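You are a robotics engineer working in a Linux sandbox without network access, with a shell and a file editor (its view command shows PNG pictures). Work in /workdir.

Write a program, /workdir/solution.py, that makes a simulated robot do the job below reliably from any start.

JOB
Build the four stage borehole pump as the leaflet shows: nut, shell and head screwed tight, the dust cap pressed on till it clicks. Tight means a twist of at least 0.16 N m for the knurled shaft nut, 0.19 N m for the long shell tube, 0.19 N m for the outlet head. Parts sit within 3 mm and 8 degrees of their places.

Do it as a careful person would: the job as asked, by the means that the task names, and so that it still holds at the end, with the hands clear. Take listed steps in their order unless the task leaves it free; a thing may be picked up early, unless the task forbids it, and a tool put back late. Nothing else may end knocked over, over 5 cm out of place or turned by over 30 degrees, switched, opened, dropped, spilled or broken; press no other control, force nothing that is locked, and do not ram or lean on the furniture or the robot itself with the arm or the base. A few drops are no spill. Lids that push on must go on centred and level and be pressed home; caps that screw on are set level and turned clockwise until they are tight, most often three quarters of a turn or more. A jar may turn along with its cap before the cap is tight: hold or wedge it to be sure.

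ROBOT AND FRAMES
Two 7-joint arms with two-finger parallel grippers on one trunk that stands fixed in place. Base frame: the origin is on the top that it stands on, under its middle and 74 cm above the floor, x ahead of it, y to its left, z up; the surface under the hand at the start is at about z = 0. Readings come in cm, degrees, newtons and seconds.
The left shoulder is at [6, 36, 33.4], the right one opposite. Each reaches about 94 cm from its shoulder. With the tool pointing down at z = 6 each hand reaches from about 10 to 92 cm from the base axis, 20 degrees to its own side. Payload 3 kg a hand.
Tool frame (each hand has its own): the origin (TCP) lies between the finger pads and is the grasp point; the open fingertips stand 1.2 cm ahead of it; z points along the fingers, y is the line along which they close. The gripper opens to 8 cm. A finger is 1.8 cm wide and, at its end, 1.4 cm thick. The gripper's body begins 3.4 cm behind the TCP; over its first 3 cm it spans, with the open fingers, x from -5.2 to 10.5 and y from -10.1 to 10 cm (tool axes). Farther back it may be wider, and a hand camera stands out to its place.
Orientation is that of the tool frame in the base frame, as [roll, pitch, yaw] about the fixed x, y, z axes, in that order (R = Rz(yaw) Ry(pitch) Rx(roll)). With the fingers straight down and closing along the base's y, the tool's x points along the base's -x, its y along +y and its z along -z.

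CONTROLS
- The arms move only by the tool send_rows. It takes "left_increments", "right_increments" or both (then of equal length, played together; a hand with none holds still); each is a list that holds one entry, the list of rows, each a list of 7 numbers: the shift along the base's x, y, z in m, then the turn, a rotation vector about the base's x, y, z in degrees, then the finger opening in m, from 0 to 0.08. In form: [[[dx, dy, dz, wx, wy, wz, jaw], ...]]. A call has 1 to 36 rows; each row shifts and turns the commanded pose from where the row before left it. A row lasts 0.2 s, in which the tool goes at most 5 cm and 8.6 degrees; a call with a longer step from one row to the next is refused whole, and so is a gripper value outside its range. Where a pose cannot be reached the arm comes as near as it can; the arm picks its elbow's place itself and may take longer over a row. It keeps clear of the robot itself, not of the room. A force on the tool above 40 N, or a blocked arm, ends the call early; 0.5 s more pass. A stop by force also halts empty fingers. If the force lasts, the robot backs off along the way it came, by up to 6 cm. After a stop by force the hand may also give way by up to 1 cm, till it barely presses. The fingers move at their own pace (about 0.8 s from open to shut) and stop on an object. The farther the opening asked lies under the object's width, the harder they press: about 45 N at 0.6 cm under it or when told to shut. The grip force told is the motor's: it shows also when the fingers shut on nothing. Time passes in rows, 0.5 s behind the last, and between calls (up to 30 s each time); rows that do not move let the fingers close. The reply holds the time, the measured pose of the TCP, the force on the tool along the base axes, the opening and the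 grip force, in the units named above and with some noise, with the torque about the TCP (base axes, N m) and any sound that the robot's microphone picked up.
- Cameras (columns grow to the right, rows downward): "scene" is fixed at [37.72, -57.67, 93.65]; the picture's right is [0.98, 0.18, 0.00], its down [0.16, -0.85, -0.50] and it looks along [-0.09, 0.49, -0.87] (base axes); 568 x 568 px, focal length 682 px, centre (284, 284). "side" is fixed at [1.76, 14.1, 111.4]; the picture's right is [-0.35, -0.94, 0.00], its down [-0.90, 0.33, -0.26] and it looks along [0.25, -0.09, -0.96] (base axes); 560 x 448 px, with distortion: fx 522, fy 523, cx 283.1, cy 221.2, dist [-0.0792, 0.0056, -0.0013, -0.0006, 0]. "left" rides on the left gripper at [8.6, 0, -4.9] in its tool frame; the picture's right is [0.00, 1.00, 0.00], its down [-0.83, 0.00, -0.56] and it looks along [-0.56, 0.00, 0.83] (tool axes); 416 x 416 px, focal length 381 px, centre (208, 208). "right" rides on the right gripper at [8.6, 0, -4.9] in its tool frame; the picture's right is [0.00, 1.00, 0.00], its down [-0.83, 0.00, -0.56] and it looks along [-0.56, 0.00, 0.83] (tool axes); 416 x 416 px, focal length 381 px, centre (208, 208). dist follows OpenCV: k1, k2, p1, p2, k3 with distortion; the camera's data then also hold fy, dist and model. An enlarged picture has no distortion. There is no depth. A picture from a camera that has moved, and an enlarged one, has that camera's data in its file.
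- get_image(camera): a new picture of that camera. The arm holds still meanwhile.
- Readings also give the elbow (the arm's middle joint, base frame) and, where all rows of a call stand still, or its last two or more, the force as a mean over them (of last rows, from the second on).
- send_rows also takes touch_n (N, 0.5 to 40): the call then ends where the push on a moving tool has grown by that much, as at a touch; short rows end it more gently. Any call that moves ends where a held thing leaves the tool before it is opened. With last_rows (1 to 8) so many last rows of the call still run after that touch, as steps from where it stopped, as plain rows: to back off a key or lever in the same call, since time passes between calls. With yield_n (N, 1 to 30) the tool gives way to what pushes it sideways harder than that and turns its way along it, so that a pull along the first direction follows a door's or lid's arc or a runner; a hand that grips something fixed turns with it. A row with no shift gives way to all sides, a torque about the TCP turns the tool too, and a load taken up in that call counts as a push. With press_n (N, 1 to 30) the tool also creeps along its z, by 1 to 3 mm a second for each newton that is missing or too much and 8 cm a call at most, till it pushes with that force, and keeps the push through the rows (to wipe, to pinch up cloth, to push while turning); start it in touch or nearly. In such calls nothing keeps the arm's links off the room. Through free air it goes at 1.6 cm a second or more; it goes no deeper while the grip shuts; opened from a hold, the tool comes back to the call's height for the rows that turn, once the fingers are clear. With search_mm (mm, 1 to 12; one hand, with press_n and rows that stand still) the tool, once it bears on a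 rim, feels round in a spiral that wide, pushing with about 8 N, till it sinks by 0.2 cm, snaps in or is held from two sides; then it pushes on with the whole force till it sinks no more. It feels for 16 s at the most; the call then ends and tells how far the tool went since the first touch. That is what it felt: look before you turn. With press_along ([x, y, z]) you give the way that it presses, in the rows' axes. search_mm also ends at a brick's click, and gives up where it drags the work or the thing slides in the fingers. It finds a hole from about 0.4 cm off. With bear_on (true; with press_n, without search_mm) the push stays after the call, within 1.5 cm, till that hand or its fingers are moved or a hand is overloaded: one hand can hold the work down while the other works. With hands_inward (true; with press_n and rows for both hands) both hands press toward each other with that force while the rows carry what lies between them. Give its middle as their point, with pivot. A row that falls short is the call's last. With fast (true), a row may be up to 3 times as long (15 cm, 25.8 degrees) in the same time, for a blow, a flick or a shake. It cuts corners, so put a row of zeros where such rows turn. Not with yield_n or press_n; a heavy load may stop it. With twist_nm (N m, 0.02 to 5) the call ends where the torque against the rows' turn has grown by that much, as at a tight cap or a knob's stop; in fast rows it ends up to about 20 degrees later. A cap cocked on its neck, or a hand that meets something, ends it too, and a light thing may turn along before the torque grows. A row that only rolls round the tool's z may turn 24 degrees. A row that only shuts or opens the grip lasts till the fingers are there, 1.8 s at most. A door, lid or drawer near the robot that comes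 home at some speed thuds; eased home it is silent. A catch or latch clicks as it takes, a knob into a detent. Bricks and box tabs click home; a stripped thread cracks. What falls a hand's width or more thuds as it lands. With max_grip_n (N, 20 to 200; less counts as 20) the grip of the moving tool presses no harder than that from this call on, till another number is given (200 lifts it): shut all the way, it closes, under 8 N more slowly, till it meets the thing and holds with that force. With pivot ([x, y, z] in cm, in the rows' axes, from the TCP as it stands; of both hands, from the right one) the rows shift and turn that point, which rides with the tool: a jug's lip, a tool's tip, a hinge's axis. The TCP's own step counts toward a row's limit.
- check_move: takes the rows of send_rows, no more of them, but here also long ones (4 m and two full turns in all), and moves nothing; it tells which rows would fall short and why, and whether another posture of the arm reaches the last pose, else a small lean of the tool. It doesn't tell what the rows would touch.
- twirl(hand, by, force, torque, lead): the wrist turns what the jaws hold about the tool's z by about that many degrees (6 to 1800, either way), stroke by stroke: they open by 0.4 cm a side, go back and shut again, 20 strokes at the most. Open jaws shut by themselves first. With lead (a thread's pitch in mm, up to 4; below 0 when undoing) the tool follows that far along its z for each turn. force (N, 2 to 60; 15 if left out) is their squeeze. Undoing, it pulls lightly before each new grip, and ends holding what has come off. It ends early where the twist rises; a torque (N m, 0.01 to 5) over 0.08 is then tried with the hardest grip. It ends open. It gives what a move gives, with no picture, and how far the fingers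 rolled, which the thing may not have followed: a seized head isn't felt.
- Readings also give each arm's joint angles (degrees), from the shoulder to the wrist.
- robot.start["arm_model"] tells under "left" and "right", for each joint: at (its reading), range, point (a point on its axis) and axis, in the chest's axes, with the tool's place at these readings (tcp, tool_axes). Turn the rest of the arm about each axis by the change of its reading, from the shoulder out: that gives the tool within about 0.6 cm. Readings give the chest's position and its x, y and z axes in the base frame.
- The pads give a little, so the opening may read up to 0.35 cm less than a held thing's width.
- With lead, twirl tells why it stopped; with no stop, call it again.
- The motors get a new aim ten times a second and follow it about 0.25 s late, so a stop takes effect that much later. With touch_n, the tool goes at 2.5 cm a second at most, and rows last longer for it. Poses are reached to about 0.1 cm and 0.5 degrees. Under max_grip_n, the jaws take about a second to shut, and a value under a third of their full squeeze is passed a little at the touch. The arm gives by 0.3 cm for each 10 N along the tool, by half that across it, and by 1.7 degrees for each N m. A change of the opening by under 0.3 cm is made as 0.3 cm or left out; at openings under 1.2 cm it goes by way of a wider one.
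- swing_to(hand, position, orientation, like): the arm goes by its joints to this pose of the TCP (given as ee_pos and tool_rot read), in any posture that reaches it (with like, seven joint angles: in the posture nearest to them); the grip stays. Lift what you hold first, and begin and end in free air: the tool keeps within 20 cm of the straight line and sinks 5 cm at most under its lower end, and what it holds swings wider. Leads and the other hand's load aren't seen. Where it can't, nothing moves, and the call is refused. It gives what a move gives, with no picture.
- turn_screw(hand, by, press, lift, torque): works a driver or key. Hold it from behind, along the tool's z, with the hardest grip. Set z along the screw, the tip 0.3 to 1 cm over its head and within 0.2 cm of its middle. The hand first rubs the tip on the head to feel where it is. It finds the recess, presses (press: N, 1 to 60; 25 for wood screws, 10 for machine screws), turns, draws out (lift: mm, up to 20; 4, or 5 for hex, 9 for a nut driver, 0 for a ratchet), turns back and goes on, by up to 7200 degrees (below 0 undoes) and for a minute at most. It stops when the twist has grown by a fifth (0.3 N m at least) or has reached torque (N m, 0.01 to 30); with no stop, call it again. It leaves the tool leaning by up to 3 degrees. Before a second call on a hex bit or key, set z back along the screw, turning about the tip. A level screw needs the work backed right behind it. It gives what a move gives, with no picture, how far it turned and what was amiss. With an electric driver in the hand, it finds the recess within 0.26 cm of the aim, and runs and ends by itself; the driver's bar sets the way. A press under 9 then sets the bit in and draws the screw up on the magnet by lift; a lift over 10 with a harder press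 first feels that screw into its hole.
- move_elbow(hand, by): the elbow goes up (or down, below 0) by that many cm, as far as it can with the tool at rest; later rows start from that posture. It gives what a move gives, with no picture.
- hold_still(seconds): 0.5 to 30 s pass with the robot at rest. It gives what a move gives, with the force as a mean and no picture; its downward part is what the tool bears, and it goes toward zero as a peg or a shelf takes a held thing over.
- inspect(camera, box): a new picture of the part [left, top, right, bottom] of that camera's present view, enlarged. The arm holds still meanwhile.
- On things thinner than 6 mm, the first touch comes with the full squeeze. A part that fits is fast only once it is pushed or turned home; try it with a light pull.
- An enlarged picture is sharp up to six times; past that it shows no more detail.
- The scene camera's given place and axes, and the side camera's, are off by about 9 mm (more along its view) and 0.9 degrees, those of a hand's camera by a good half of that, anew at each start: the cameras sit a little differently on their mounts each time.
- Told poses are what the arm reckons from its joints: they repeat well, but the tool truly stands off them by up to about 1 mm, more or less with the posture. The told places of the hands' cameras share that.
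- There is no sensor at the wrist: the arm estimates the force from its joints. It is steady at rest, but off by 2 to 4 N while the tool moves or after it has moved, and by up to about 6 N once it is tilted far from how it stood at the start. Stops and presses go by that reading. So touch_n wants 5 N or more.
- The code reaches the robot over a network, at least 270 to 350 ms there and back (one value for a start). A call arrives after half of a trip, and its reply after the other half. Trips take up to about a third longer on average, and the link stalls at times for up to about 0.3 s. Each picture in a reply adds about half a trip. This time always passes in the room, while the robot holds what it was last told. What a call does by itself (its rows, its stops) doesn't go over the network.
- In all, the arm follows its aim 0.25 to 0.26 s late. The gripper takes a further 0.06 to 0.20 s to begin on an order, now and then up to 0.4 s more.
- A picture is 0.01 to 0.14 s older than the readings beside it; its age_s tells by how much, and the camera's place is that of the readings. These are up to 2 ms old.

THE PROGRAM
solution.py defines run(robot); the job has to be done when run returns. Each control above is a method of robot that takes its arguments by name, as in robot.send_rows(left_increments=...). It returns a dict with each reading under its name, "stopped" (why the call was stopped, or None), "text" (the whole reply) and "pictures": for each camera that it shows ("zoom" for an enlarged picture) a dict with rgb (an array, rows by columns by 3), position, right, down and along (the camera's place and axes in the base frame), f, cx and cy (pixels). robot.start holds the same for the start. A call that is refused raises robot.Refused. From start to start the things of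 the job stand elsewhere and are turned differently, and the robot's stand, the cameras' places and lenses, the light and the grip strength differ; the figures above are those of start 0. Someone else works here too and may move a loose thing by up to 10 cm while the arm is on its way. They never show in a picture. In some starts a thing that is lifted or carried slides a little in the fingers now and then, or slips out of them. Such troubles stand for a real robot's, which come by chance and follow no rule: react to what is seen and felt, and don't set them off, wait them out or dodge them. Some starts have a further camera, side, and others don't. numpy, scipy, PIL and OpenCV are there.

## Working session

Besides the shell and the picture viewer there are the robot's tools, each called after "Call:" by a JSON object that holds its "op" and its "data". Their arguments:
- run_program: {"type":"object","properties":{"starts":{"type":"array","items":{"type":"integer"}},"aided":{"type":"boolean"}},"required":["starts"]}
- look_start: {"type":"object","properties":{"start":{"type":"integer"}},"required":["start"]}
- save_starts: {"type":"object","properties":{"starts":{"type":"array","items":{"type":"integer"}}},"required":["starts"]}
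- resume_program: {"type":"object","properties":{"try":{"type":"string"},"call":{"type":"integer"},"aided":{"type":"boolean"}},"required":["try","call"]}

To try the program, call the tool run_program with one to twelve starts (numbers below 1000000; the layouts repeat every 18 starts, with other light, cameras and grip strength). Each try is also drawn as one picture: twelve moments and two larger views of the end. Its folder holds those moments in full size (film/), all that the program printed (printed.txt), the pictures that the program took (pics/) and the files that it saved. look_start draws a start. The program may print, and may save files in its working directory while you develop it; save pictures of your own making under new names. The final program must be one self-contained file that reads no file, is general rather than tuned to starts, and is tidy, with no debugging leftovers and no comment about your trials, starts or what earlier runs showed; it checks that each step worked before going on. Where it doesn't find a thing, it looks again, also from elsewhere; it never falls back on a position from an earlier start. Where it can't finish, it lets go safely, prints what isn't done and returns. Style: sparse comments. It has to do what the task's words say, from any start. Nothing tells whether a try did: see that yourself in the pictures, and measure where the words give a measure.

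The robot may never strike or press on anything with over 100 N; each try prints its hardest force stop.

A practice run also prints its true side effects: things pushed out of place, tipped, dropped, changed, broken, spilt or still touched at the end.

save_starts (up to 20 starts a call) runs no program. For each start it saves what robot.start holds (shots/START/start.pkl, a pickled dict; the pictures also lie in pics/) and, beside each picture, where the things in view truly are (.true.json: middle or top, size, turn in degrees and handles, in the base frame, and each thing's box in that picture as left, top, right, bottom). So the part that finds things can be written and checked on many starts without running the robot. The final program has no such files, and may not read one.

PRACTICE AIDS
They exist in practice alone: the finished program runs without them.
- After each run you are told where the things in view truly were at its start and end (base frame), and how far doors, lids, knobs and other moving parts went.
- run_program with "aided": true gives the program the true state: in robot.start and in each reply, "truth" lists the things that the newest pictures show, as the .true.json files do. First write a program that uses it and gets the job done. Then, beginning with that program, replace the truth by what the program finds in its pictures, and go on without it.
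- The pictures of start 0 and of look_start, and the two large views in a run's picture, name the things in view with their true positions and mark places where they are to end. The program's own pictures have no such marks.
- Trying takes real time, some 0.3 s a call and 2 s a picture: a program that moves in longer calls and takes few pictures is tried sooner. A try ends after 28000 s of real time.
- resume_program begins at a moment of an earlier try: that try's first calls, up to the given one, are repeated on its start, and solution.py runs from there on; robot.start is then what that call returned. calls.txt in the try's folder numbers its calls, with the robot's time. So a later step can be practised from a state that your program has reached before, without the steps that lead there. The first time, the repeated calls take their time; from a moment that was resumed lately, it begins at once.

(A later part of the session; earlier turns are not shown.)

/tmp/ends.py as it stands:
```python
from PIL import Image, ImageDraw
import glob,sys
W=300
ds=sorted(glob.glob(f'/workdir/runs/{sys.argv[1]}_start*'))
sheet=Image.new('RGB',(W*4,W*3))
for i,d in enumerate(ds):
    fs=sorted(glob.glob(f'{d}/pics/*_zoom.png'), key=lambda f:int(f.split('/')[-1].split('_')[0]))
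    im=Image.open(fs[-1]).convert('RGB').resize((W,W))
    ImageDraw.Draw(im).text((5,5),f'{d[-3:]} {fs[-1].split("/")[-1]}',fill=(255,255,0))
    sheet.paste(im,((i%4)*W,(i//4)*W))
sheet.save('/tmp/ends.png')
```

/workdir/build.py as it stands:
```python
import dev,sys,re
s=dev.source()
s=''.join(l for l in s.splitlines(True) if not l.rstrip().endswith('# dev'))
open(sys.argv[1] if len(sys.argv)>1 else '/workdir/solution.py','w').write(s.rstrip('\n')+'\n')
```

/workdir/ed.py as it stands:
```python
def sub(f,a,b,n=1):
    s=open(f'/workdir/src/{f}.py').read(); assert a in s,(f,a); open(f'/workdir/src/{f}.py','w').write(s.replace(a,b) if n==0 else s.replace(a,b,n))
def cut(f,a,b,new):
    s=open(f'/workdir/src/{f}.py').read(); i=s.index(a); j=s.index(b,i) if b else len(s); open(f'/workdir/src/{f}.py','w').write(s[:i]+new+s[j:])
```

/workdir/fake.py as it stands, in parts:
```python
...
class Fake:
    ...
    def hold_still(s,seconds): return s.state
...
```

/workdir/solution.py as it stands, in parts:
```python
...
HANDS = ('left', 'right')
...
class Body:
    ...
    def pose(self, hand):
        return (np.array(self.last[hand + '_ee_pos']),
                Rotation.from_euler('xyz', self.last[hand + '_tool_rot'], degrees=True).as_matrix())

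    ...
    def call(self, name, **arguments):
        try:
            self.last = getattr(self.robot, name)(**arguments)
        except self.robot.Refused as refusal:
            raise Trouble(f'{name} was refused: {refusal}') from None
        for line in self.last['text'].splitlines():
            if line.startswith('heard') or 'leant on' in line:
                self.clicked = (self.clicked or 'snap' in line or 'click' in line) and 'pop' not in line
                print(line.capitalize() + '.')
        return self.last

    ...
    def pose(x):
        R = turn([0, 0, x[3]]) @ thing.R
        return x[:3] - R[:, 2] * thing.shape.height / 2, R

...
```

Call:
{"op": "run_program", "data": {"starts": [266,267,268,269,270,271,272,273,274,275,276,277]}}

```text
start 266: the program ran to its end; ended at 1666 s after 728 calls; force stops 0; side effects: none; picture: runs/069_start266/film.png
truly, at the start (base frame, cm): strainer sleeve middle [16.6, -10.9, 1.4], turned -38.0 degrees; stage bowl middle [12.7, 2.7, 0.8], turned 89.0 degrees; stage impeller middle [22.9, -2.0, 0.9], turned 6.0 degrees; diffuser plate middle [48.0, 9.4, 0.5], turned -123.0 degrees; stage bowl middle [57.3, 23.6, 0.8], turned -3.0 degrees; stage impeller middle [29.5, 8.4, 0.9], turned -158.0 degrees; diffuser plate middle [19.2, 12.6, 0.5], turned -123.0 degrees; stage bowl middle [39.3, 31.3, 0.8], turned 128.0 degrees; stage impeller middle [8.1, -21.3, 0.9], turned 71.0 degrees; diffuser plate middle [34.4, -50.0, 0.5], turned -74.0 degrees; stage bowl middle [38.2, 8.1, 0.8], turned -65.0 degrees; stage impeller middle [6.2, -12.3, 0.9], turned 41.0 degrees; diffuser plate middle [39.8, -37.4, 0.5], turned 142.0 degrees; top bearing middle [24.6, -23.8, 0.7], turned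 17.0 degrees; check valve middle [32.0, -25.6, 2.1], turned -31.0 degrees; knurled shaft nut middle [21.4, 20.6, 0.6], turned -65.0 degrees
truly, at the end (base frame, cm): strainer sleeve middle [38.5, -6.0, 4.4], turned -67.0 degrees; stage bowl middle [38.5, -6.0, 7.6], turned 70.0 degrees; stage impeller middle [38.5, -6.0, 10.4], turned 30.0 degrees; diffuser plate middle [38.5, -6.0, 15.2], turned -154.0 degrees; stage bowl middle [38.5, -6.1, 11.9], turned -123.0 degrees; stage impeller middle [38.5, -6.0, 8.2], turned -150.0 degrees; diffuser plate middle [38.5, -6.0, 10.8], turned -123.0 degrees; stage bowl middle [38.5, -6.0, 9.8], turned 39.0 degrees; stage impeller middle [38.5, -6.0, 12.6], turned -31.0 degrees; diffuser plate middle [38.5, -6.0, 8.7], turned -15.0 degrees; stage bowl middle [38.5, -6.0, 14.1], turned -95.0 degrees; stage impeller middle [38.5, -6.0, 14.7], turned 30.0 degrees; diffuser plate middle [38.5, -6.0, 13.0], turned -39.0 degrees; top bearing middle [38.5, -6.0, 16.2], turned 56.0 degrees; check valve middle [38.4, -6.0, 21.4], turned -10.0 degrees; knurled shaft nut middle [38.5, -6.0, 17.7], turned -143.0 degrees
The diffuser did not stay in the fingers.
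Heard: snap.
The pump is built.

start 267: the program ran to its end; ended at 3371 s after 1048 calls; force stops 0; side effects: none; picture: runs/069_start267/film.png
truly, at the start (base frame, cm): strainer sleeve middle [23.6, 6.7, 1.4], turned 149.0 degrees; stage bowl middle [29.6, 15.8, 0.8], turned -138.0 degrees; stage impeller middle [36.7, -28.9, 0.9], turned -27.0 degrees; diffuser plate middle [48.8, 23.4, 0.5], turned 95.0 degrees; stage bowl middle [10.2, 15.7, 0.8], turned -173.0 degrees; stage impeller middle [29.2, -9.8, 0.9], turned -164.0 degrees; diffuser plate middle [36.4, 30.3, 0.5], turned 95.0 degrees; stage bowl middle [25.5, 23.8, 0.8], turned 91.0 degrees; stage impeller middle [38.6, -37.6, 0.9], turned 11.0 degrees; diffuser plate middle [47.7, 14.7, 0.5], turned 107.0 degrees; stage bowl middle [31.0, 47.1, 0.8], turned 22.0 degrees; stage impeller middle [26.8, -1.9, 0.9], turned 49.0 degrees; diffuser plate middle [28.1, -19.8, 0.5], turned -60.0 degrees; top bearing middle [49.1, 4.7, 0.7], turned -138.0 degrees; check valve middle [12.4, -15.3, 2.1], turned 12.0 degrees; knurled shaft nut middle [17.5, 20.6, 0.6], turned 38.0 degrees
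truly, at the end (base frame, cm): strainer sleeve middle [38.5, 4.0, 4.4], turned 143.0 degrees; stage bowl middle [38.5, 4.0, 7.6], turned -138.0 degrees; stage impeller middle [38.5, 4.0, 14.7], turned 30.0 degrees; diffuser plate middle [38.5, 4.0, 13.0], turned 16.0 degrees; stage bowl middle [38.5, 4.0, 11.9], turned -142.0 degrees; stage impeller middle [38.5, 4.0, 10.4], turned -150.0 degrees; diffuser plate middle [38.4, 4.0, 10.8], turned 87.0 degrees; stage bowl middle [38.5, 4.0, 9.8], turned 81.0 degrees; stage impeller middle [38.5, 4.0, 12.6], turned 30.0 degrees; diffuser plate middle [38.5, 4.0, 15.2], turned 98.0 degrees; stage bowl middle [38.5, 4.0, 14.1], turned -18.0 degrees; stage impeller middle [38.5, 4.0, 8.2], turned 30.0 degrees; diffuser plate middle [38.5, 4.0, 8.7], turned -48.0 degrees; top bearing middle [38.5, 4.0, 16.2], turned -131.0 degrees; check valve middle [38.5, 4.0, 21.4], turned -18.0 degrees; knurled shaft nut middle [38.5, 4.0, 17.7], turned 147.0 degrees
The tube has to be reversed.
Trying again: twirl was refused: the controller broke the call off; the robot may have moved.
The tube has to be reversed.
The tube is not where it was seen.
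Heard: snap.
The pump is built.

start 268: the program ran to its end; ended at 1928 s after 816 calls; force stops 0; side effects: none; picture: runs/069_start268/film.png
truly, at the start (base frame, cm): strainer sleeve middle [50.2, 40.2, 1.4], turned -77.0 degrees; stage bowl middle [47.5, 15.7, 0.8], turned -119.0 degrees; stage impeller middle [26.4, 4.9, 0.9], turned 19.0 degrees; diffuser plate middle [17.7, 11.8, 0.5], turned -62.0 degrees; stage bowl middle [32.3, 43.8, 0.8], turned -165.0 degrees; stage impeller middle [10.4, 0.8, 0.9], turned 116.0 degrees; diffuser plate middle [33.2, 34.8, 0.5], turned -153.0 degrees; stage bowl middle [14.0, 49.4, 0.8], turned -41.0 degrees; stage impeller middle [24.5, -15.4, 0.9], turned 31.0 degrees; diffuser plate middle [31.6, -5.4, 0.5], turned -124.0 degrees; stage bowl middle [49.0, 28.4, 0.8], turned -88.0 degrees; stage impeller middle [42.8, 3.6, 0.9], turned 124.0 degrees; diffuser plate middle [22.8, -4.6, 0.5], turned -48.0 degrees; top bearing middle [21.6, 37.7, 0.7], turned -61.0 degrees; check valve middle [34.2, 25.0, 2.1], turned -35.0 degrees; knurled shaft nut middle [28.6, 54.5, 0.6], turned 122.0 degrees
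truly, at the end (base frame, cm): strainer sleeve middle [38.5, 14.0, 4.4], turned 112.0 degrees; stage bowl middle [38.5, 14.0, 14.1], turned -129.0 degrees; stage impeller middle [38.5, 14.0, 10.4], turned 30.0 degrees; diffuser plate middle [38.5, 14.0, 8.7], turned -42.0 degrees; stage bowl middle [38.5, 14.0, 7.6], turned 165.0 degrees; stage impeller middle [38.5, 14.0, 14.7], turned 151.0 degrees; diffuser plate middle [38.5, 14.0, 13.0], turned 14.0 degrees; stage bowl middle [38.5, 14.0, 9.8], turned -111.0 degrees; stage impeller middle [38.5, 14.0, 8.2], turned 93.0 degrees; diffuser plate middle [38.5, 14.0, 15.2], turned -94.0 degrees; stage bowl middle [38.5, 14.0, 11.9], turned 172.0 degrees; stage impeller middle [38.5, 14.0, 12.6], turned 150.0 degrees; diffuser plate middle [38.5, 14.0, 10.8], turned -24.0 degrees; top bearing middle [38.5, 14.0, 16.2], turned -87.0 degrees; check valve middle [38.5, 14.0, 21.4], turned -27.0 degrees; knurled shaft nut middle [38.5, 14.0, 17.7], turned 69.0 degrees
The impeller did not stay in the fingers.
Heard: snap.
The pump is built.

start 269: the program ran to its end; ended at 1653 s after 676 calls; force stops 0; side effects: none; picture: runs/069_start269/film.png
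truly, at the start (base frame, cm): strainer sleeve middle [16.5, -5.1, 1.4], turned -57.0 degrees; stage bowl middle [38.7, 14.5, 0.8], turned 173.0 degrees; stage impeller middle [27.2, -14.2, 0.9], turned -107.0 degrees; diffuser plate middle [32.0, 28.9, 0.5], turned -5.0 degrees; stage bowl middle [14.5, 8.8, 0.8], turned -168.0 degrees; stage impeller middle [49.0, -1.4, 0.9], turned -47.0 degrees; diffuser plate middle [25.7, 0.3, 0.5], turned 34.0 degrees; stage bowl middle [14.2, 18.1, 0.8], turned 51.0 degrees; stage impeller middle [31.4, -26.7, 0.9], turned -143.0 degrees; diffuser plate middle [42.2, -15.5, 0.5], turned 49.0 degrees; stage bowl middle [47.7, 9.6, 0.8], turned 51.0 degrees; stage impeller middle [37.7, -29.2, 0.9], turned 88.0 degrees; diffuser plate middle [41.0, -42.6, 0.5], turned -76.0 degrees; top bearing middle [20.9, -12.9, 0.7], turned -176.0 degrees; check valve middle [27.1, -20.0, 2.1], turned -52.0 degrees; knurled shaft nut middle [42.5, 24.4, 0.6], turned 81.0 degrees
truly, at the end (base frame, cm): strainer sleeve middle [38.5, -1.0, 4.4], turned -77.0 degrees; stage bowl middle [38.5, -1.0, 7.6], turned 150.0 degrees; stage impeller middle [38.5, -1.0, 8.2], turned -30.0 degrees; diffuser plate middle [38.5, -1.1, 8.7], turned -25.0 degrees; stage bowl middle [38.5, -1.0, 9.8], turned -158.0 degrees; stage impeller middle [38.5, -1.0, 14.7], turned -91.0 degrees; diffuser plate middle [38.5, -1.0, 15.2], turned 24.0 degrees; stage bowl middle [38.5, -1.0, 11.9], turned 80.0 degrees; stage impeller middle [38.5, -1.0, 12.6], turned 90.0 degrees; diffuser plate middle [38.5, -1.0, 13.0], turned 94.0 degrees; stage bowl middle [38.5, -1.0, 14.1], turned 40.0 degrees; stage impeller middle [38.5, -1.0, 10.4], turned 151.0 degrees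; diffuser plate middle [38.5, -1.0, 10.8], turned 114.0 degrees; top bearing middle [38.5, -1.0, 16.2], turned -57.0 degrees; check valve middle [38.5, -1.0, 21.4], turned -52.0 degrees; knurled shaft nut middle [38.5, -1.0, 17.7], turned 111.0 degrees
Heard: snap.
The pump is built.

start 270: the program ran to its end; ended at 2237 s after 922 calls; force stops 0; side effects: none; picture: runs/069_start270/film.png
truly, at the start (base frame, cm): strainer sleeve middle [25.7, 20.9, 1.4], turned -80.0 degrees; stage bowl middle [11.4, -8.1, 0.8], turned 74.0 degrees; stage impeller middle [47.3, -5.7, 0.9], turned 15.0 degrees; diffuser plate middle [19.4, 36.0, 0.5], turned 58.0 degrees; stage bowl middle [27.6, 3.3, 0.8], turned -58.0 degrees; stage impeller middle [37.9, -36.4, 0.9], turned -25.0 degrees; diffuser plate middle [36.2, 25.2, 0.5], turned 114.0 degrees; stage bowl middle [35.1, 14.2, 0.8], turned 64.0 degrees; stage impeller middle [27.2, -25.3, 0.9], turned 167.0 degrees; diffuser plate middle [3.7, -21.6, 0.5], turned -147.0 degrees; stage bowl middle [11.3, 6.8, 0.8], turned -146.0 degrees; stage impeller middle [35.0, -4.5, 0.9], turned -165.0 degrees; diffuser plate middle [41.3, -17.5, 0.5], turned -23.0 degrees; top bearing middle [14.0, 19.0, 0.7], turned 58.0 degrees; check valve middle [32.7, -17.5, 2.1], turned -96.0 degrees; knurled shaft nut middle [40.8, -8.4, 0.6], turned -108.0 degrees
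truly, at the end (base frame, cm): strainer sleeve middle [38.5, 4.0, 4.4], turned -68.0 degrees; stage bowl middle [38.5, 4.1, 11.9], turned 66.0 degrees; stage impeller middle [38.5, 4.0, 8.2], turned 31.0 degrees; diffuser plate middle [38.5, 4.0, 15.2], turned 149.0 degrees; stage bowl middle [38.5, 4.0, 7.6], turned -98.0 degrees; stage impeller middle [38.5, 4.0, 14.7], turned 32.0 degrees; diffuser plate middle [38.5, 4.0, 10.8], turned 96.0 degrees; stage bowl middle [38.5, 4.0, 14.1], turned 56.0 degrees; stage impeller middle [38.5, 4.0, 12.6], turned 31.0 degrees; diffuser plate middle [38.4, 4.0, 13.0], turned -134.0 degrees; stage bowl middle [38.5, 4.0, 9.8], turned -126.0 degrees; stage impeller middle [38.5, 4.0, 10.4], turned -150.0 degrees; diffuser plate middle [38.5, 4.0, 8.7], turned -13.0 degrees; top bearing middle [38.5, 4.0, 16.2], turned -9.0 degrees; check valve middle [38.5, 4.1, 21.4], turned -67.0 degrees; knurled shaft nut middle [38.5, 4.0, 17.7], turned -81.0 degrees
The bowl is not where it was seen.
The diffuser is not where it was seen.
The tube has to be reversed.
The head is not where it was seen.
Heard: snap.
The pump is built.

start 271: the program ran to its end; ended at 3817 s after 1160 calls; force stops 0; side effects: none; picture: runs/069_start271/film.png
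truly, at the start (base frame, cm): strainer sleeve middle [32.8, 7.2, 1.4], turned 2.0 degrees; stage bowl middle [21.5, -3.1, 0.8], turned -86.0 degrees; stage impeller middle [28.6, -9.3, 0.9], turned -58.0 degrees; diffuser plate middle [12.3, 6.1, 0.5], turned 83.0 degrees; stage bowl middle [20.9, 13.2, 0.8], turned -121.0 degrees; stage impeller middle [24.7, -28.8, 0.9], turned -66.0 degrees; diffuser plate middle [11.2, 18.3, 0.5], turned 33.0 degrees; stage bowl middle [22.8, 23.1, 0.8], turned 79.0 degrees; stage impeller middle [35.7, -32.5, 0.9], turned -47.0 degrees; diffuser plate middle [45.1, -43.7, 0.5], turned 41.0 degrees; stage bowl middle [32.3, 16.0, 0.8], turned 177.0 degrees; stage impeller middle [19.0, -35.9, 0.9], turned -164.0 degrees; diffuser plate middle [45.5, -21.5, 0.5], turned 111.0 degrees; top bearing middle [20.4, -13.6, 0.7], turned -29.0 degrees; check valve middle [18.4, -23.1, 2.1], turned 140.0 degrees; knurled shaft nut middle [38.9, 6.2, 0.6], turned 20.0 degrees
truly, at the end (base frame, cm): strainer sleeve middle [38.5, -6.0, 4.4], turned 25.0 degrees; stage bowl middle [38.5, -6.0, 7.6], turned -106.0 degrees; stage impeller middle [38.5, -6.0, 8.2], turned -31.0 degrees; diffuser plate middle [38.5, -6.0, 13.0], turned 65.0 degrees; stage bowl middle [38.5, -6.0, 14.1], turned -129.0 degrees; stage impeller middle [38.5, -6.0, 12.6], turned 151.0 degrees; diffuser plate middle [38.5, -6.0, 8.7], turned 44.0 degrees; stage bowl middle [38.5, -6.0, 9.8], turned 61.0 degrees; stage impeller middle [38.5, -6.0, 10.4], turned 151.0 degrees; diffuser plate middle [38.5, -6.0, 10.8], turned 84.0 degrees; stage bowl middle [38.5, -6.0, 11.9], turned 148.0 degrees; stage impeller middle [38.5, -6.0, 14.7], turned -147.0 degrees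; diffuser plate middle [38.5, -6.0, 15.2], turned 122.0 degrees; top bearing middle [38.5, -6.0, 16.2], turned -27.0 degrees; check valve middle [38.5, -6.0, 21.4], turned 73.0 degrees; knurled shaft nut middle [38.5, -6.0, 17.7], turned 29.0 degrees
The sleeve is not where it was seen.
The tube has to be reversed.
The tube slipped out on the way.
The tube has to be reversed.
Heard: snap.
The pump is built.

start 272: the program ran to its end; ended at 2332 s after 947 calls; force stops 0; side effects: none; picture: runs/069_start272/film.png
truly, at the start (base frame, cm): strainer sleeve middle [45.0, 16.4, 1.4], turned -25.0 degrees; stage bowl middle [37.5, -15.0, 0.8], turned -173.0 degrees; stage impeller middle [48.2, 7.1, 0.9], turned -45.0 degrees; diffuser plate middle [18.1, 14.0, 0.5], turned -101.0 degrees; stage bowl middle [32.1, 13.7, 0.8], turned -161.0 degrees; stage impeller middle [44.6, -24.3, 0.9], turned 128.0 degrees; diffuser plate middle [23.9, 29.0, 0.5], turned 62.0 degrees; stage bowl middle [7.7, 19.4, 0.8], turned 169.0 degrees; stage impeller middle [48.6, -6.8, 0.9], turned 140.0 degrees; diffuser plate middle [10.8, -18.8, 0.5], turned -47.0 degrees; stage bowl middle [55.5, 27.2, 0.8], turned 91.0 degrees; stage impeller middle [44.2, -34.3, 0.9], turned 6.0 degrees; diffuser plate middle [17.1, -5.9, 0.5], turned 138.0 degrees; top bearing middle [46.3, -15.7, 0.7], turned 139.0 degrees; check valve middle [25.7, -6.4, 2.1], turned -83.0 degrees; knurled shaft nut middle [43.7, 26.2, 0.6], turned -17.0 degrees
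truly, at the end (base frame, cm): strainer sleeve middle [38.5, -1.0, 4.4], turned -95.0 degrees; stage bowl middle [38.5, -1.0, 7.6], turned -153.0 degrees; stage impeller middle [38.5, -1.0, 8.2], turned -90.0 degrees; diffuser plate middle [38.5, -1.0, 8.7], turned -86.0 degrees; stage bowl middle [38.5, -1.0, 11.9], turned -170.0 degrees; stage impeller middle [38.5, -1.0, 10.4], turned 90.0 degrees; diffuser plate middle [38.5, -1.0, 13.0], turned 68.0 degrees; stage bowl middle [38.5, -1.0, 14.1], turned -120.0 degrees; stage impeller middle [38.5, -1.0, 14.7], turned 151.0 degrees; diffuser plate middle [38.5, -1.0, 10.9], turned -86.0 degrees; stage bowl middle [38.5, -1.0, 9.8], turned -9.0 degrees; stage impeller middle [38.5, -1.0, 12.6], turned 31.0 degrees; diffuser plate middle [38.6, -1.0, 15.2], turned 170.0 degrees; top bearing middle [38.5, -1.0, 16.2], turned 112.0 degrees; check valve middle [38.5, -1.0, 21.4], turned -63.0 degrees; knurled shaft nut middle [38.5, -1.0, 17.7], turned -88.0 degrees
The diffuser is not where it was seen.
The tube has to be reversed.
Heard: snap.
The pump is built.

start 273: the program ran to its end; ended at 2928 s after 1044 calls; force stops 0; side effects: none; picture: runs/069_start273/film.png
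truly, at the start (base frame, cm): strainer sleeve middle [26.3, -15.2, 1.4], turned 5.0 degrees; stage bowl middle [30.9, 21.6, 0.8], turned 139.0 degrees; stage impeller middle [26.9, -39.5, 0.9], turned 67.0 degrees; diffuser plate middle [48.5, -10.9, 0.5], turned -79.0 degrees; stage bowl middle [32.6, 39.1, 0.8], turned 134.0 degrees; stage impeller middle [19.8, -25.9, 0.9], turned -148.0 degrees; diffuser plate middle [43.9, 26.0, 0.5], turned 12.0 degrees; stage bowl middle [10.8, 15.7, 0.8], turned 129.0 degrees; stage impeller middle [18.1, -13.1, 0.9], turned 121.0 degrees; diffuser plate middle [47.7, -19.3, 0.5], turned 177.0 degrees; stage bowl middle [28.3, 9.3, 0.8], turned 47.0 degrees; stage impeller middle [42.4, -38.4, 0.9], turned 116.0 degrees; diffuser plate middle [26.8, -28.9, 0.5], turned 4.0 degrees; top bearing middle [23.7, -3.9, 0.7], turned -6.0 degrees; check valve middle [38.5, -26.2, 2.1], turned -168.0 degrees; knurled shaft nut middle [16.6, 9.2, 0.6], turned -165.0 degrees
truly, at the end (base frame, cm): strainer sleeve middle [38.5, -6.0, 4.4], turned -64.0 degrees; stage bowl middle [38.5, -6.0, 11.9], turned 109.0 degrees; stage impeller middle [38.5, -6.0, 14.7], turned 90.0 degrees; diffuser plate middle [38.5, -6.0, 15.2], turned -68.0 degrees; stage bowl middle [38.5, -6.0, 9.8], turned -76.0 degrees; stage impeller middle [38.5, -6.0, 12.6], turned 91.0 degrees; diffuser plate middle [38.5, -6.0, 13.0], turned -97.0 degrees; stage bowl middle [38.5, -6.0, 14.1], turned 176.0 degrees; stage impeller middle [38.5, -6.0, 10.4], turned 150.0 degrees; diffuser plate middle [38.5, -6.0, 10.9], turned -82.0 degrees; stage bowl middle [38.5, -6.0, 7.6], turned 26.0 degrees; stage impeller middle [38.5, -6.0, 8.2], turned 152.0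 degrees; diffuser plate middle [38.5, -6.0, 8.7], turned 24.0 degrees; top bearing middle [38.5, -6.0, 16.2], turned -36.0 degrees; check valve middle [38.5, -6.0, 21.4], turned -167.0 degrees; knurled shaft nut middle [38.5, -6.0, 17.7], turned 155.0 degrees
The tube did not stay in the fingers.
The tube has to be reversed.
The tube did not stay in the fingers.
The tube is not where it was seen.
The tube did not stay in the fingers.
Heard: snap.
The pump is built.

start 274: the program ran to its end; ended at 1633 s after 711 calls; force stops 0; side effects: none; picture: runs/069_start274/film.png
truly, at the start (base frame, cm): strainer sleeve middle [24.3, -14.4, 1.4], turned 74.0 degrees; stage bowl middle [19.7, -2.1, 0.8], turned -76.0 degrees; stage impeller middle [30.3, 9.8, 0.9], turned 166.0 degrees; diffuser plate middle [21.1, 19.4, 0.5], turned -175.0 degrees; stage bowl middle [49.6, 38.2, 0.8], turned 164.0 degrees; stage impeller middle [11.8, -11.7, 0.9], turned -63.0 degrees; diffuser plate middle [38.3, 25.6, 0.5], turned 81.0 degrees; stage bowl middle [40.2, 35.3, 0.8], turned 7.0 degrees; stage impeller middle [38.2, -30.8, 0.9], turned -141.0 degrees; diffuser plate middle [46.1, -32.6, 0.5], turned 145.0 degrees; stage bowl middle [48.4, -10.9, 0.8], turned 174.0 degrees; stage impeller middle [39.5, -20.5, 0.9], turned 44.0 degrees; diffuser plate middle [49.0, -22.5, 0.5], turned -165.0 degrees; top bearing middle [28.5, -45.9, 0.7], turned -2.0 degrees; check valve middle [19.4, -26.1, 2.1], turned -53.0 degrees; knurled shaft nut middle [24.3, 8.7, 0.6], turned 175.0 degrees
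truly, at the end (base frame, cm): strainer sleeve middle [38.5, -1.0, 4.4], turned 14.0 degrees; stage bowl middle [38.5, -1.0, 7.6], turned -106.0 degrees; stage impeller middle [38.5, -1.0, 8.2], turned 149.0 degrees; diffuser plate middle [38.5, -1.0, 10.8], turned -166.0 degrees; stage bowl middle [38.5, -1.0, 11.9], turned 94.0 degrees; stage impeller middle [38.5, -1.0, 14.7], turned -90.0 degrees; diffuser plate middle [38.5, -1.0, 13.0], turned 31.0 degrees; stage bowl middle [38.5, -1.0, 9.8], turned -173.0 degrees; stage impeller middle [38.5, -1.0, 12.6], turned -149.0 degrees; diffuser plate middle [38.5, -1.0, 8.7], turned -175.0 degrees; stage bowl middle [38.5, -1.0, 14.1], turned -166.0 degrees; stage impeller middle [38.5, -1.0, 10.4], turned 89.0 degrees; diffuser plate middle [38.5, -1.0, 15.2], turned -145.0 degrees; top bearing middle [38.5, -1.0, 16.2], turned 62.0 degrees; check valve middle [38.5, -1.0, 21.4], turned -154.0 degrees; knurled shaft nut middle [38.5, -1.0, 17.7], turned 137.0 degrees
Heard: snap.
The pump is built.

start 275: the program ran to its end; ended at 2334 s after 993 calls; force stops 0; side effects: none; picture: runs/069_start275/film.png
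truly, at the start (base frame, cm): strainer sleeve middle [47.1, 12.6, 1.4], turned -50.0 degrees; stage bowl middle [54.6, 43.5, 0.8], turned 147.0 degrees; stage impeller middle [10.7, 24.8, 0.9], turned 9.0 degrees; diffuser plate middle [36.6, 30.8, 0.5], turned 59.0 degrees; stage bowl middle [21.1, 19.7, 0.8], turned -93.0 degrees; stage impeller middle [40.4, -15.1, 0.9], turned -32.0 degrees; diffuser plate middle [23.8, 39.3, 0.5], turned -135.0 degrees; stage bowl middle [19.3, 31.5, 0.8], turned 8.0 degrees; stage impeller middle [8.7, 12.0, 0.9], turned 3.0 degrees; diffuser plate middle [29.8, 20.3, 0.5], turned 109.0 degrees; stage bowl middle [45.1, 27.4, 0.8], turned -133.0 degrees; stage impeller middle [28.5, -3.3, 0.9], turned 43.0 degrees; diffuser plate middle [20.9, -10.0, 0.5], turned 111.0 degrees; top bearing middle [40.4, -7.1, 0.7], turned 4.0 degrees; check valve middle [44.2, -24.6, 2.1], turned -16.0 degrees; knurled shaft nut middle [39.5, -1.1, 0.6], turned 35.0 degrees
truly, at the end (base frame, cm): strainer sleeve middle [38.5, 14.0, 4.4], turned -20.0 degrees; stage bowl middle [38.5, 14.0, 9.8], turned 78.0 degrees; stage impeller middle [38.5, 14.0, 14.7], turned 31.0 degrees; diffuser plate middle [38.5, 14.0, 10.8], turned -109.0 degrees; stage bowl middle [38.5, 14.0, 7.6], turned -84.0 degrees; stage impeller middle [38.5, 14.0, 8.2], turned -28.0 degrees; diffuser plate middle [38.5, 14.0, 13.0], turned -23.0 degrees; stage bowl middle [38.5, 14.0, 11.9], turned 59.0 degrees; stage impeller middle [38.5, 14.0, 12.6], turned 31.0 degrees; diffuser plate middle [38.5, 14.0, 15.2], turned 113.0 degrees; stage bowl middle [38.5, 14.0, 14.1], turned -143.0 degrees; stage impeller middle [38.5, 14.0, 10.4], turned 90.0 degrees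; diffuser plate middle [38.5, 14.0, 8.7], turned 111.0 degrees; top bearing middle [38.5, 14.0, 16.2], turned 0.0 degrees; check valve middle [38.6, 14.0, 21.4], turned -35.0 degrees; knurled shaft nut middle [38.5, 14.0, 17.7], turned 42.0 degrees
The diffuser did not stay in the fingers.
The impeller did not stay in the fingers.
The nut did not stay in the fingers.
The nut did not stay in the fingers.
The tube has to be reversed.
Heard: snap.
The pump is built.

start 276: the program ran to its end; ended at 1652 s after 718 calls; force stops 0; side effects: none; picture: runs/069_start276/film.png
truly, at the start (base frame, cm): strainer sleeve middle [19.6, 15.4, 1.4], turned -31.0 degrees; stage bowl middle [48.3, 21.7, 0.8], turned 163.0 degrees; stage impeller middle [16.3, -44.2, 0.9], turned -37.0 degrees; diffuser plate middle [18.6, 24.7, 0.5], turned -157.0 degrees; stage bowl middle [43.2, 6.3, 0.8], turned 166.0 degrees; stage impeller middle [32.1, -46.9, 0.9], turned 1.0 degrees; diffuser plate middle [45.9, 14.1, 0.5], turned 96.0 degrees; stage bowl middle [30.4, 14.0, 0.8], turned 166.0 degrees; stage impeller middle [11.4, -20.4, 0.9], turned -97.0 degrees; diffuser plate middle [34.4, -23.6, 0.5], turned -11.0 degrees; stage bowl middle [38.5, 26.2, 0.8], turned -139.0 degrees; stage impeller middle [51.7, -35.8, 0.9], turned 18.0 degrees; diffuser plate middle [25.9, -10.6, 0.5], turned 25.0 degrees; top bearing middle [17.9, -16.8, 0.7], turned 87.0 degrees; check valve middle [47.3, -29.8, 2.1], turned 4.0 degrees; knurled shaft nut middle [47.4, -3.8, 0.6], turned -72.0 degrees
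truly, at the end (base frame, cm): strainer sleeve middle [38.5, -6.0, 4.4], turned -28.0 degrees; stage bowl middle [38.5, -6.0, 14.1], turned 163.0 degrees; stage impeller middle [38.5, -6.0, 14.7], turned 30.0 degrees; diffuser plate middle [38.5, -6.0, 10.8], turned -137.0 degrees; stage bowl middle [38.5, -6.0, 9.8], turned 145.0 degrees; stage impeller middle [38.5, -6.0, 10.4], turned 90.0 degrees; diffuser plate middle [38.5, -6.0, 8.7], turned 26.0 degrees; stage bowl middle [38.5, -6.1, 7.6], turned 146.0 degrees; stage impeller middle [38.5, -6.0, 12.6], turned 151.0 degrees; diffuser plate middle [38.5, -6.0, 15.2], turned 0.0 degrees; stage bowl middle [38.5, -6.0, 11.9], turned 161.0 degrees; stage impeller middle [38.5, -6.0, 8.2], turned 30.0 degrees; diffuser plate middle [38.5, -6.0, 13.0], turned 25.0 degrees; top bearing middle [38.5, -6.0, 16.2], turned 127.0 degrees; check valve middle [38.5, -6.0, 21.4], turned 25.0 degrees; knurled shaft nut middle [38.5, -6.0, 17.7], turned -22.0 degrees
The impeller did not stay in the fingers.
The nut did not stay in the fingers.
Heard: snap.
The pump is built.

start 277: the program ran to its end; ended at 1732 s after 756 calls; force stops 0; side effects: none; picture: runs/069_start277/film.png
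truly, at the start (base frame, cm): strainer sleeve middle [20.0, 26.9, 1.4], turned 31.0 degrees; stage bowl middle [28.4, 7.5, 0.8], turned -152.0 degrees; stage impeller middle [36.0, 3.9, 0.9], turned 130.0 degrees; diffuser plate middle [22.1, 18.3, 0.5], turned 79.0 degrees; stage bowl middle [29.8, 32.0, 0.8], turned 11.0 degrees; stage impeller middle [35.2, -3.4, 0.9], turned -7.0 degrees; diffuser plate middle [25.1, 52.0, 0.5], turned -3.0 degrees; stage bowl middle [28.2, 41.2, 0.8], turned -126.0 degrees; stage impeller middle [22.0, -1.0, 0.9], turned 50.0 degrees; diffuser plate middle [26.2, -19.9, 0.5], turned 88.0 degrees; stage bowl middle [33.4, 24.1, 0.8], turned 16.0 degrees; stage impeller middle [28.6, -4.5, 0.9], turned 161.0 degrees; diffuser plate middle [45.8, -17.0, 0.5], turned -161.0 degrees; top bearing middle [13.3, 13.0, 0.7], turned -130.0 degrees; check valve middle [12.1, 2.1, 2.1], turned 36.0 degrees; knurled shaft nut middle [49.9, 38.6, 0.6], turned 140.0 degrees
truly, at the end (base frame, cm): strainer sleeve middle [38.5, 14.0, 4.4], turned 0.0 degrees; stage bowl middle [38.5, 14.0, 11.9], turned -91.0 degrees; stage impeller middle [38.5, 14.0, 12.6], turned 147.0 degrees; diffuser plate middle [38.5, 14.0, 8.7], turned 89.0 degrees; stage bowl middle [38.5, 14.0, 7.6], turned -20.0 degrees; stage impeller middle [38.5, 14.0, 8.2], turned 30.0 degrees; diffuser plate middle [38.5, 14.0, 10.8], turned -53.0 degrees; stage bowl middle [38.5, 14.0, 9.8], turned 175.0 degrees; stage impeller middle [38.5, 14.0, 10.4], turned 90.0 degrees; diffuser plate middle [38.5, 14.0, 13.0], turned 105.0 degrees; stage bowl middle [38.5, 14.0, 14.1], turned -14.0 degrees; stage impeller middle [38.5, 14.0, 14.7], turned 149.0 degrees; diffuser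 plate middle [38.5, 14.0, 15.2], turned -162.0 degrees; top bearing middle [38.5, 14.0, 16.2], turned -98.0 degrees; check valve middle [38.4, 14.0, 21.4], turned 76.0 degrees; knurled shaft nut middle [38.5, 14.0, 17.7], turned 122.0 degrees
The sleeve did not stay in the fingers.
Heard: snap.
The pump is built.
```

```bash
cd /workdir && python3 /tmp/ends.py 069; awk '{t=$2; if (t-p>40) print $0, "dt", t-p; p=t}' runs/069_start267/calls.txt | tail -30; grep -v "s send_rows$\|s swing_to$\|s hold_still$\|s inspect$\|s get_image$\|s check_move$\|s twirl$" runs/069_start267/calls.txt | head
```

```text
508 1095.5 s twirl dt 61
514 1161.0 s twirl dt 59.9
590 1408.3 s twirl dt 73.3
631 1540.0 s twirl dt 67.6
637 1600.4 s twirl dt 54.8
641 1669.6 s twirl dt 65.7
647 1727.8 s twirl dt 52.6
653 1788.1 s twirl dt 54.7
659 1847.9 s twirl dt 54.1
665 1907.5 s twirl dt 54.1
668 1976.1 s twirl dt 66.2
689 2084.4 s send_rows dt 66
715 2191.8 s twirl dt 68
721 2240.2 s twirl dt 42.8
725 2309.5 s twirl dt 65.9
747 2521.6 s twirl dt 58.4
770 2631.0 s twirl dt 63.1
777 2703.4 s twirl dt 64.2
878 2976.8 s twirl dt 61.6
922 3149.2 s twirl dt 77.1
```

View /tmp/ends.png

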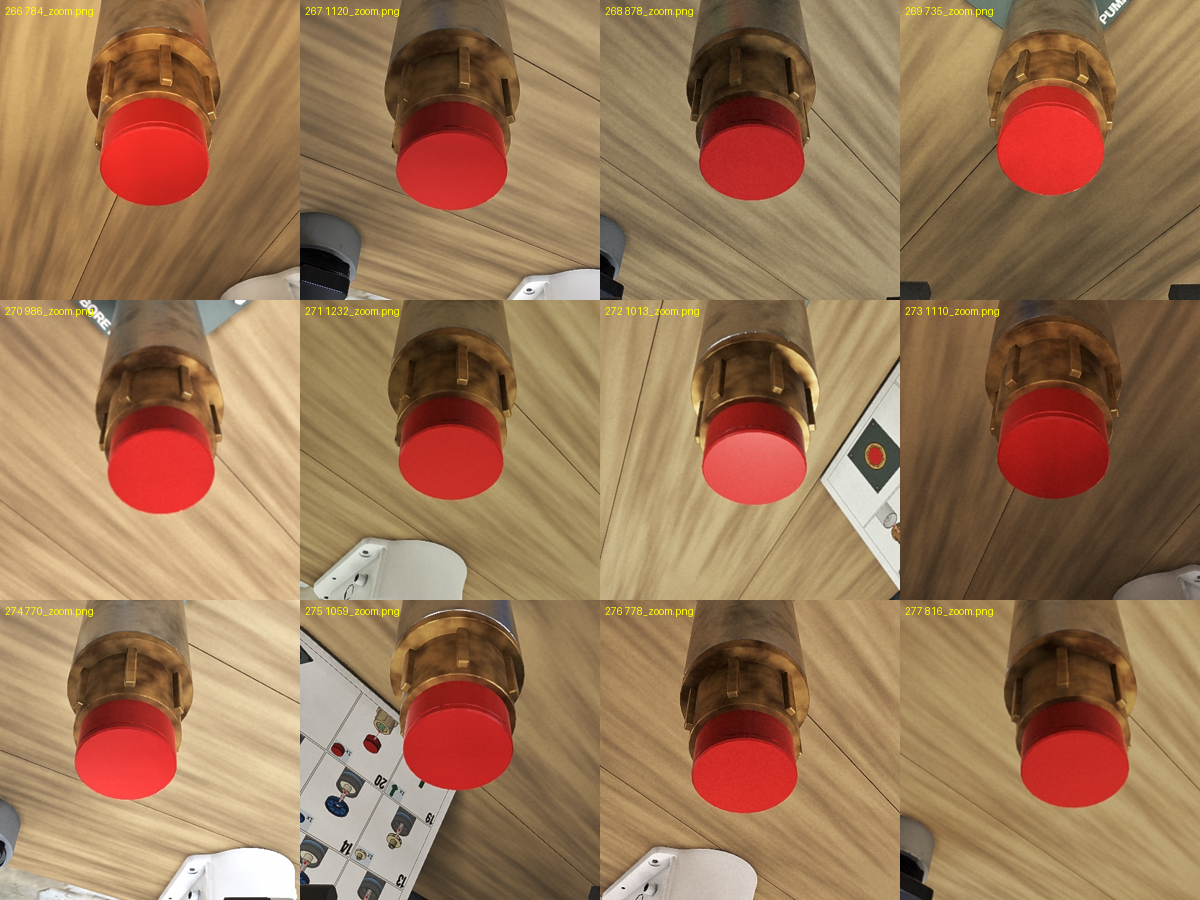

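```bash
cd /workdir && sed -n '580,790p' runs/069_start267/calls.txt | awk '{n=$4; if(n=="send_rows")n="r"; if(n=="hold_still")n="h"; if(n=="swing_to")n="sw"; if(n=="inspect")n="I"; if(n=="get_image")n="G"; if (n=="twirl") printf "\n[%s %s TWIRL] ", $1,$2; else printf "%s ", n} END{print ""}'; sed -n '870,960p' runs/069_start267/calls.txt | awk '{n=$4; if(n=="send_rows")n="r"; if(n=="hold_still")n="h"; if(n=="swing_to")n="sw"; if(n=="inspect")n="I"; if(n=="get_image")n="G"; if (n=="twirl") printf "\n[%s %s TWIRL] ", $1,$2; else printf "%s ", n} END{print ""}'; ls runs/069_start267/pics | grep png | sort -n | tail -42 | tr '\n' ' '; cat /tmp/seq.py
```

```text
G r r r r r r r r r 
[590 1408.3 TWIRL] r r r r r r r r sw h I sw h I sw r sw h I check_move r r r r r r r r sw r h G r r r r r r r r 
[631 1540.0 TWIRL] r r r r r 
[637 1600.4 TWIRL] r r r 
[641 1669.6 TWIRL] r r r r r 
[647 1727.8 TWIRL] r r r r r 
[653 1788.1 TWIRL] r r r r r 
[659 1847.9 TWIRL] r r r r r 
[665 1907.5 TWIRL] r r 
[668 1976.1 TWIRL] r r r h G r sw h G r r r r r sw r r r r r r r r sw h I check_move r r r r r sw r h G r r r r r r r r r r 
[715 2191.8 TWIRL] r r r r r 
[721 2240.2 TWIRL] r r r 
[725 2309.5 TWIRL] r r r r r 
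[731 2354.9 TWIRL] r r 
[734 2388.1 TWIRL] r r 
[737 2422.3 TWIRL] r r r 
[741 2457.6 TWIRL] r r r r r 
[747 2521.6 TWIRL] r r r h G r sw sw h G r r r r r sw r r r r r r 
[770 2631.0 TWIRL] r r r r r r 
[777 2703.4 TWIRL] r r r r h G sw r h G r r r 
r r r r r r r r 
[878 2976.8 TWIRL] r r r r r 
[884 3008.0 TWIRL] r r r r r r r r r r h I sw h I r sw sw h I check_move r r r r r r r r sw r h G r r r r 
[922 3149.2 TWIRL] r r r r r r r r r sw h I sw h I sw r sw r h I check_move r r r r r r r r h G r sw r h G r 
663_zoom.png 668_zoom.png 681_right.png 736_right.png 740_right.png 759_zoom.png 769_right.png 821_right.png 826_right.png 853_right.png 857_right.png 865_zoom.png 876_right.png 879_right.png 892_zoom.png 895_zoom.png 898_zoom.png 903_zoom.png 914_right.png 919_right.png 927_zoom.png 940_right.png 968_zoom.png 971_zoom.png 976_zoom.png 989_right.png 1006_zoom.png 1010_zoom.png 1016_zoom.png 1027_left.png 1032_left.png 1043_zoom.png 1053_right.png 1061_zoom.png 1064_zoom.png 1069_zoom.png 1077_right.png 1082_right.png 1090_zoom.png 1105_right.png 1117_zoom.png 1120_zoom.png import glob,json,sys,numpy as np
run=sys.argv[1]; lo=int(sys.argv[2]); hi=int(sys.argv[3])
L=[l.split() for l in open(f'runs/{run}/calls.txt')]; L=[l for l in L if l[0].isdigit()]
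P=[f for f in sorted(glob.glob(f'runs/{run}/pics/*.json'),key=lambda f:int(f.split('/')[-1].split('_')[0])) if f.split('/')[-1].split('_')[0]!='000' and not f.endswith('true.json')]
k=0; out=[]; t0=0
for n,t,_,name in L:
    s=''
    if name in('inspect','get_image'):
        d=json.load(open(P[k])); p=np.array(d['position']); s=f"<{P[k].split('/')[-1][:-5]} {p.round().astype(int).tolist()}>".replace(', ',','); k+=1
    if lo<=int(n)<=hi and name!='hold_still': out.append(f"{n}{s}" if s else {'send_rows':'r','swing_to':f'{n}S','twirl':f'{n}TW','check_move':'c'}[name])
print(' '.join(out), len(P),k)
```

```bash
cd /workdir && cat > /tmp/e.py <<'EOF'
from ed import *
sub('f_bot','''        except self.robot.Refused as refusal:
            raise Trouble''','''        except self.robot.Refused as refusal:
            self.last = self.robot.hold_still(seconds=0.5)
            self.aim = {hand: self.pose(hand) for hand in HANDS}
            raise Trouble''')
EOF
python3 - < /tmp/e.py; python3 build.py && python3 -m py_compile solution.py && awk 'length>140' solution.py | wc -l; diff keep/sol_f.py solution.py; cp solution.py keep/sol_g.py; rm -rf keep/src_g; cp -r src keep/src_g
```

```text
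0
661a662,663
>             self.last = self.robot.hold_still(seconds=0.5)
>             self.aim = {hand: self.pose(hand) for hand in HANDS}
```

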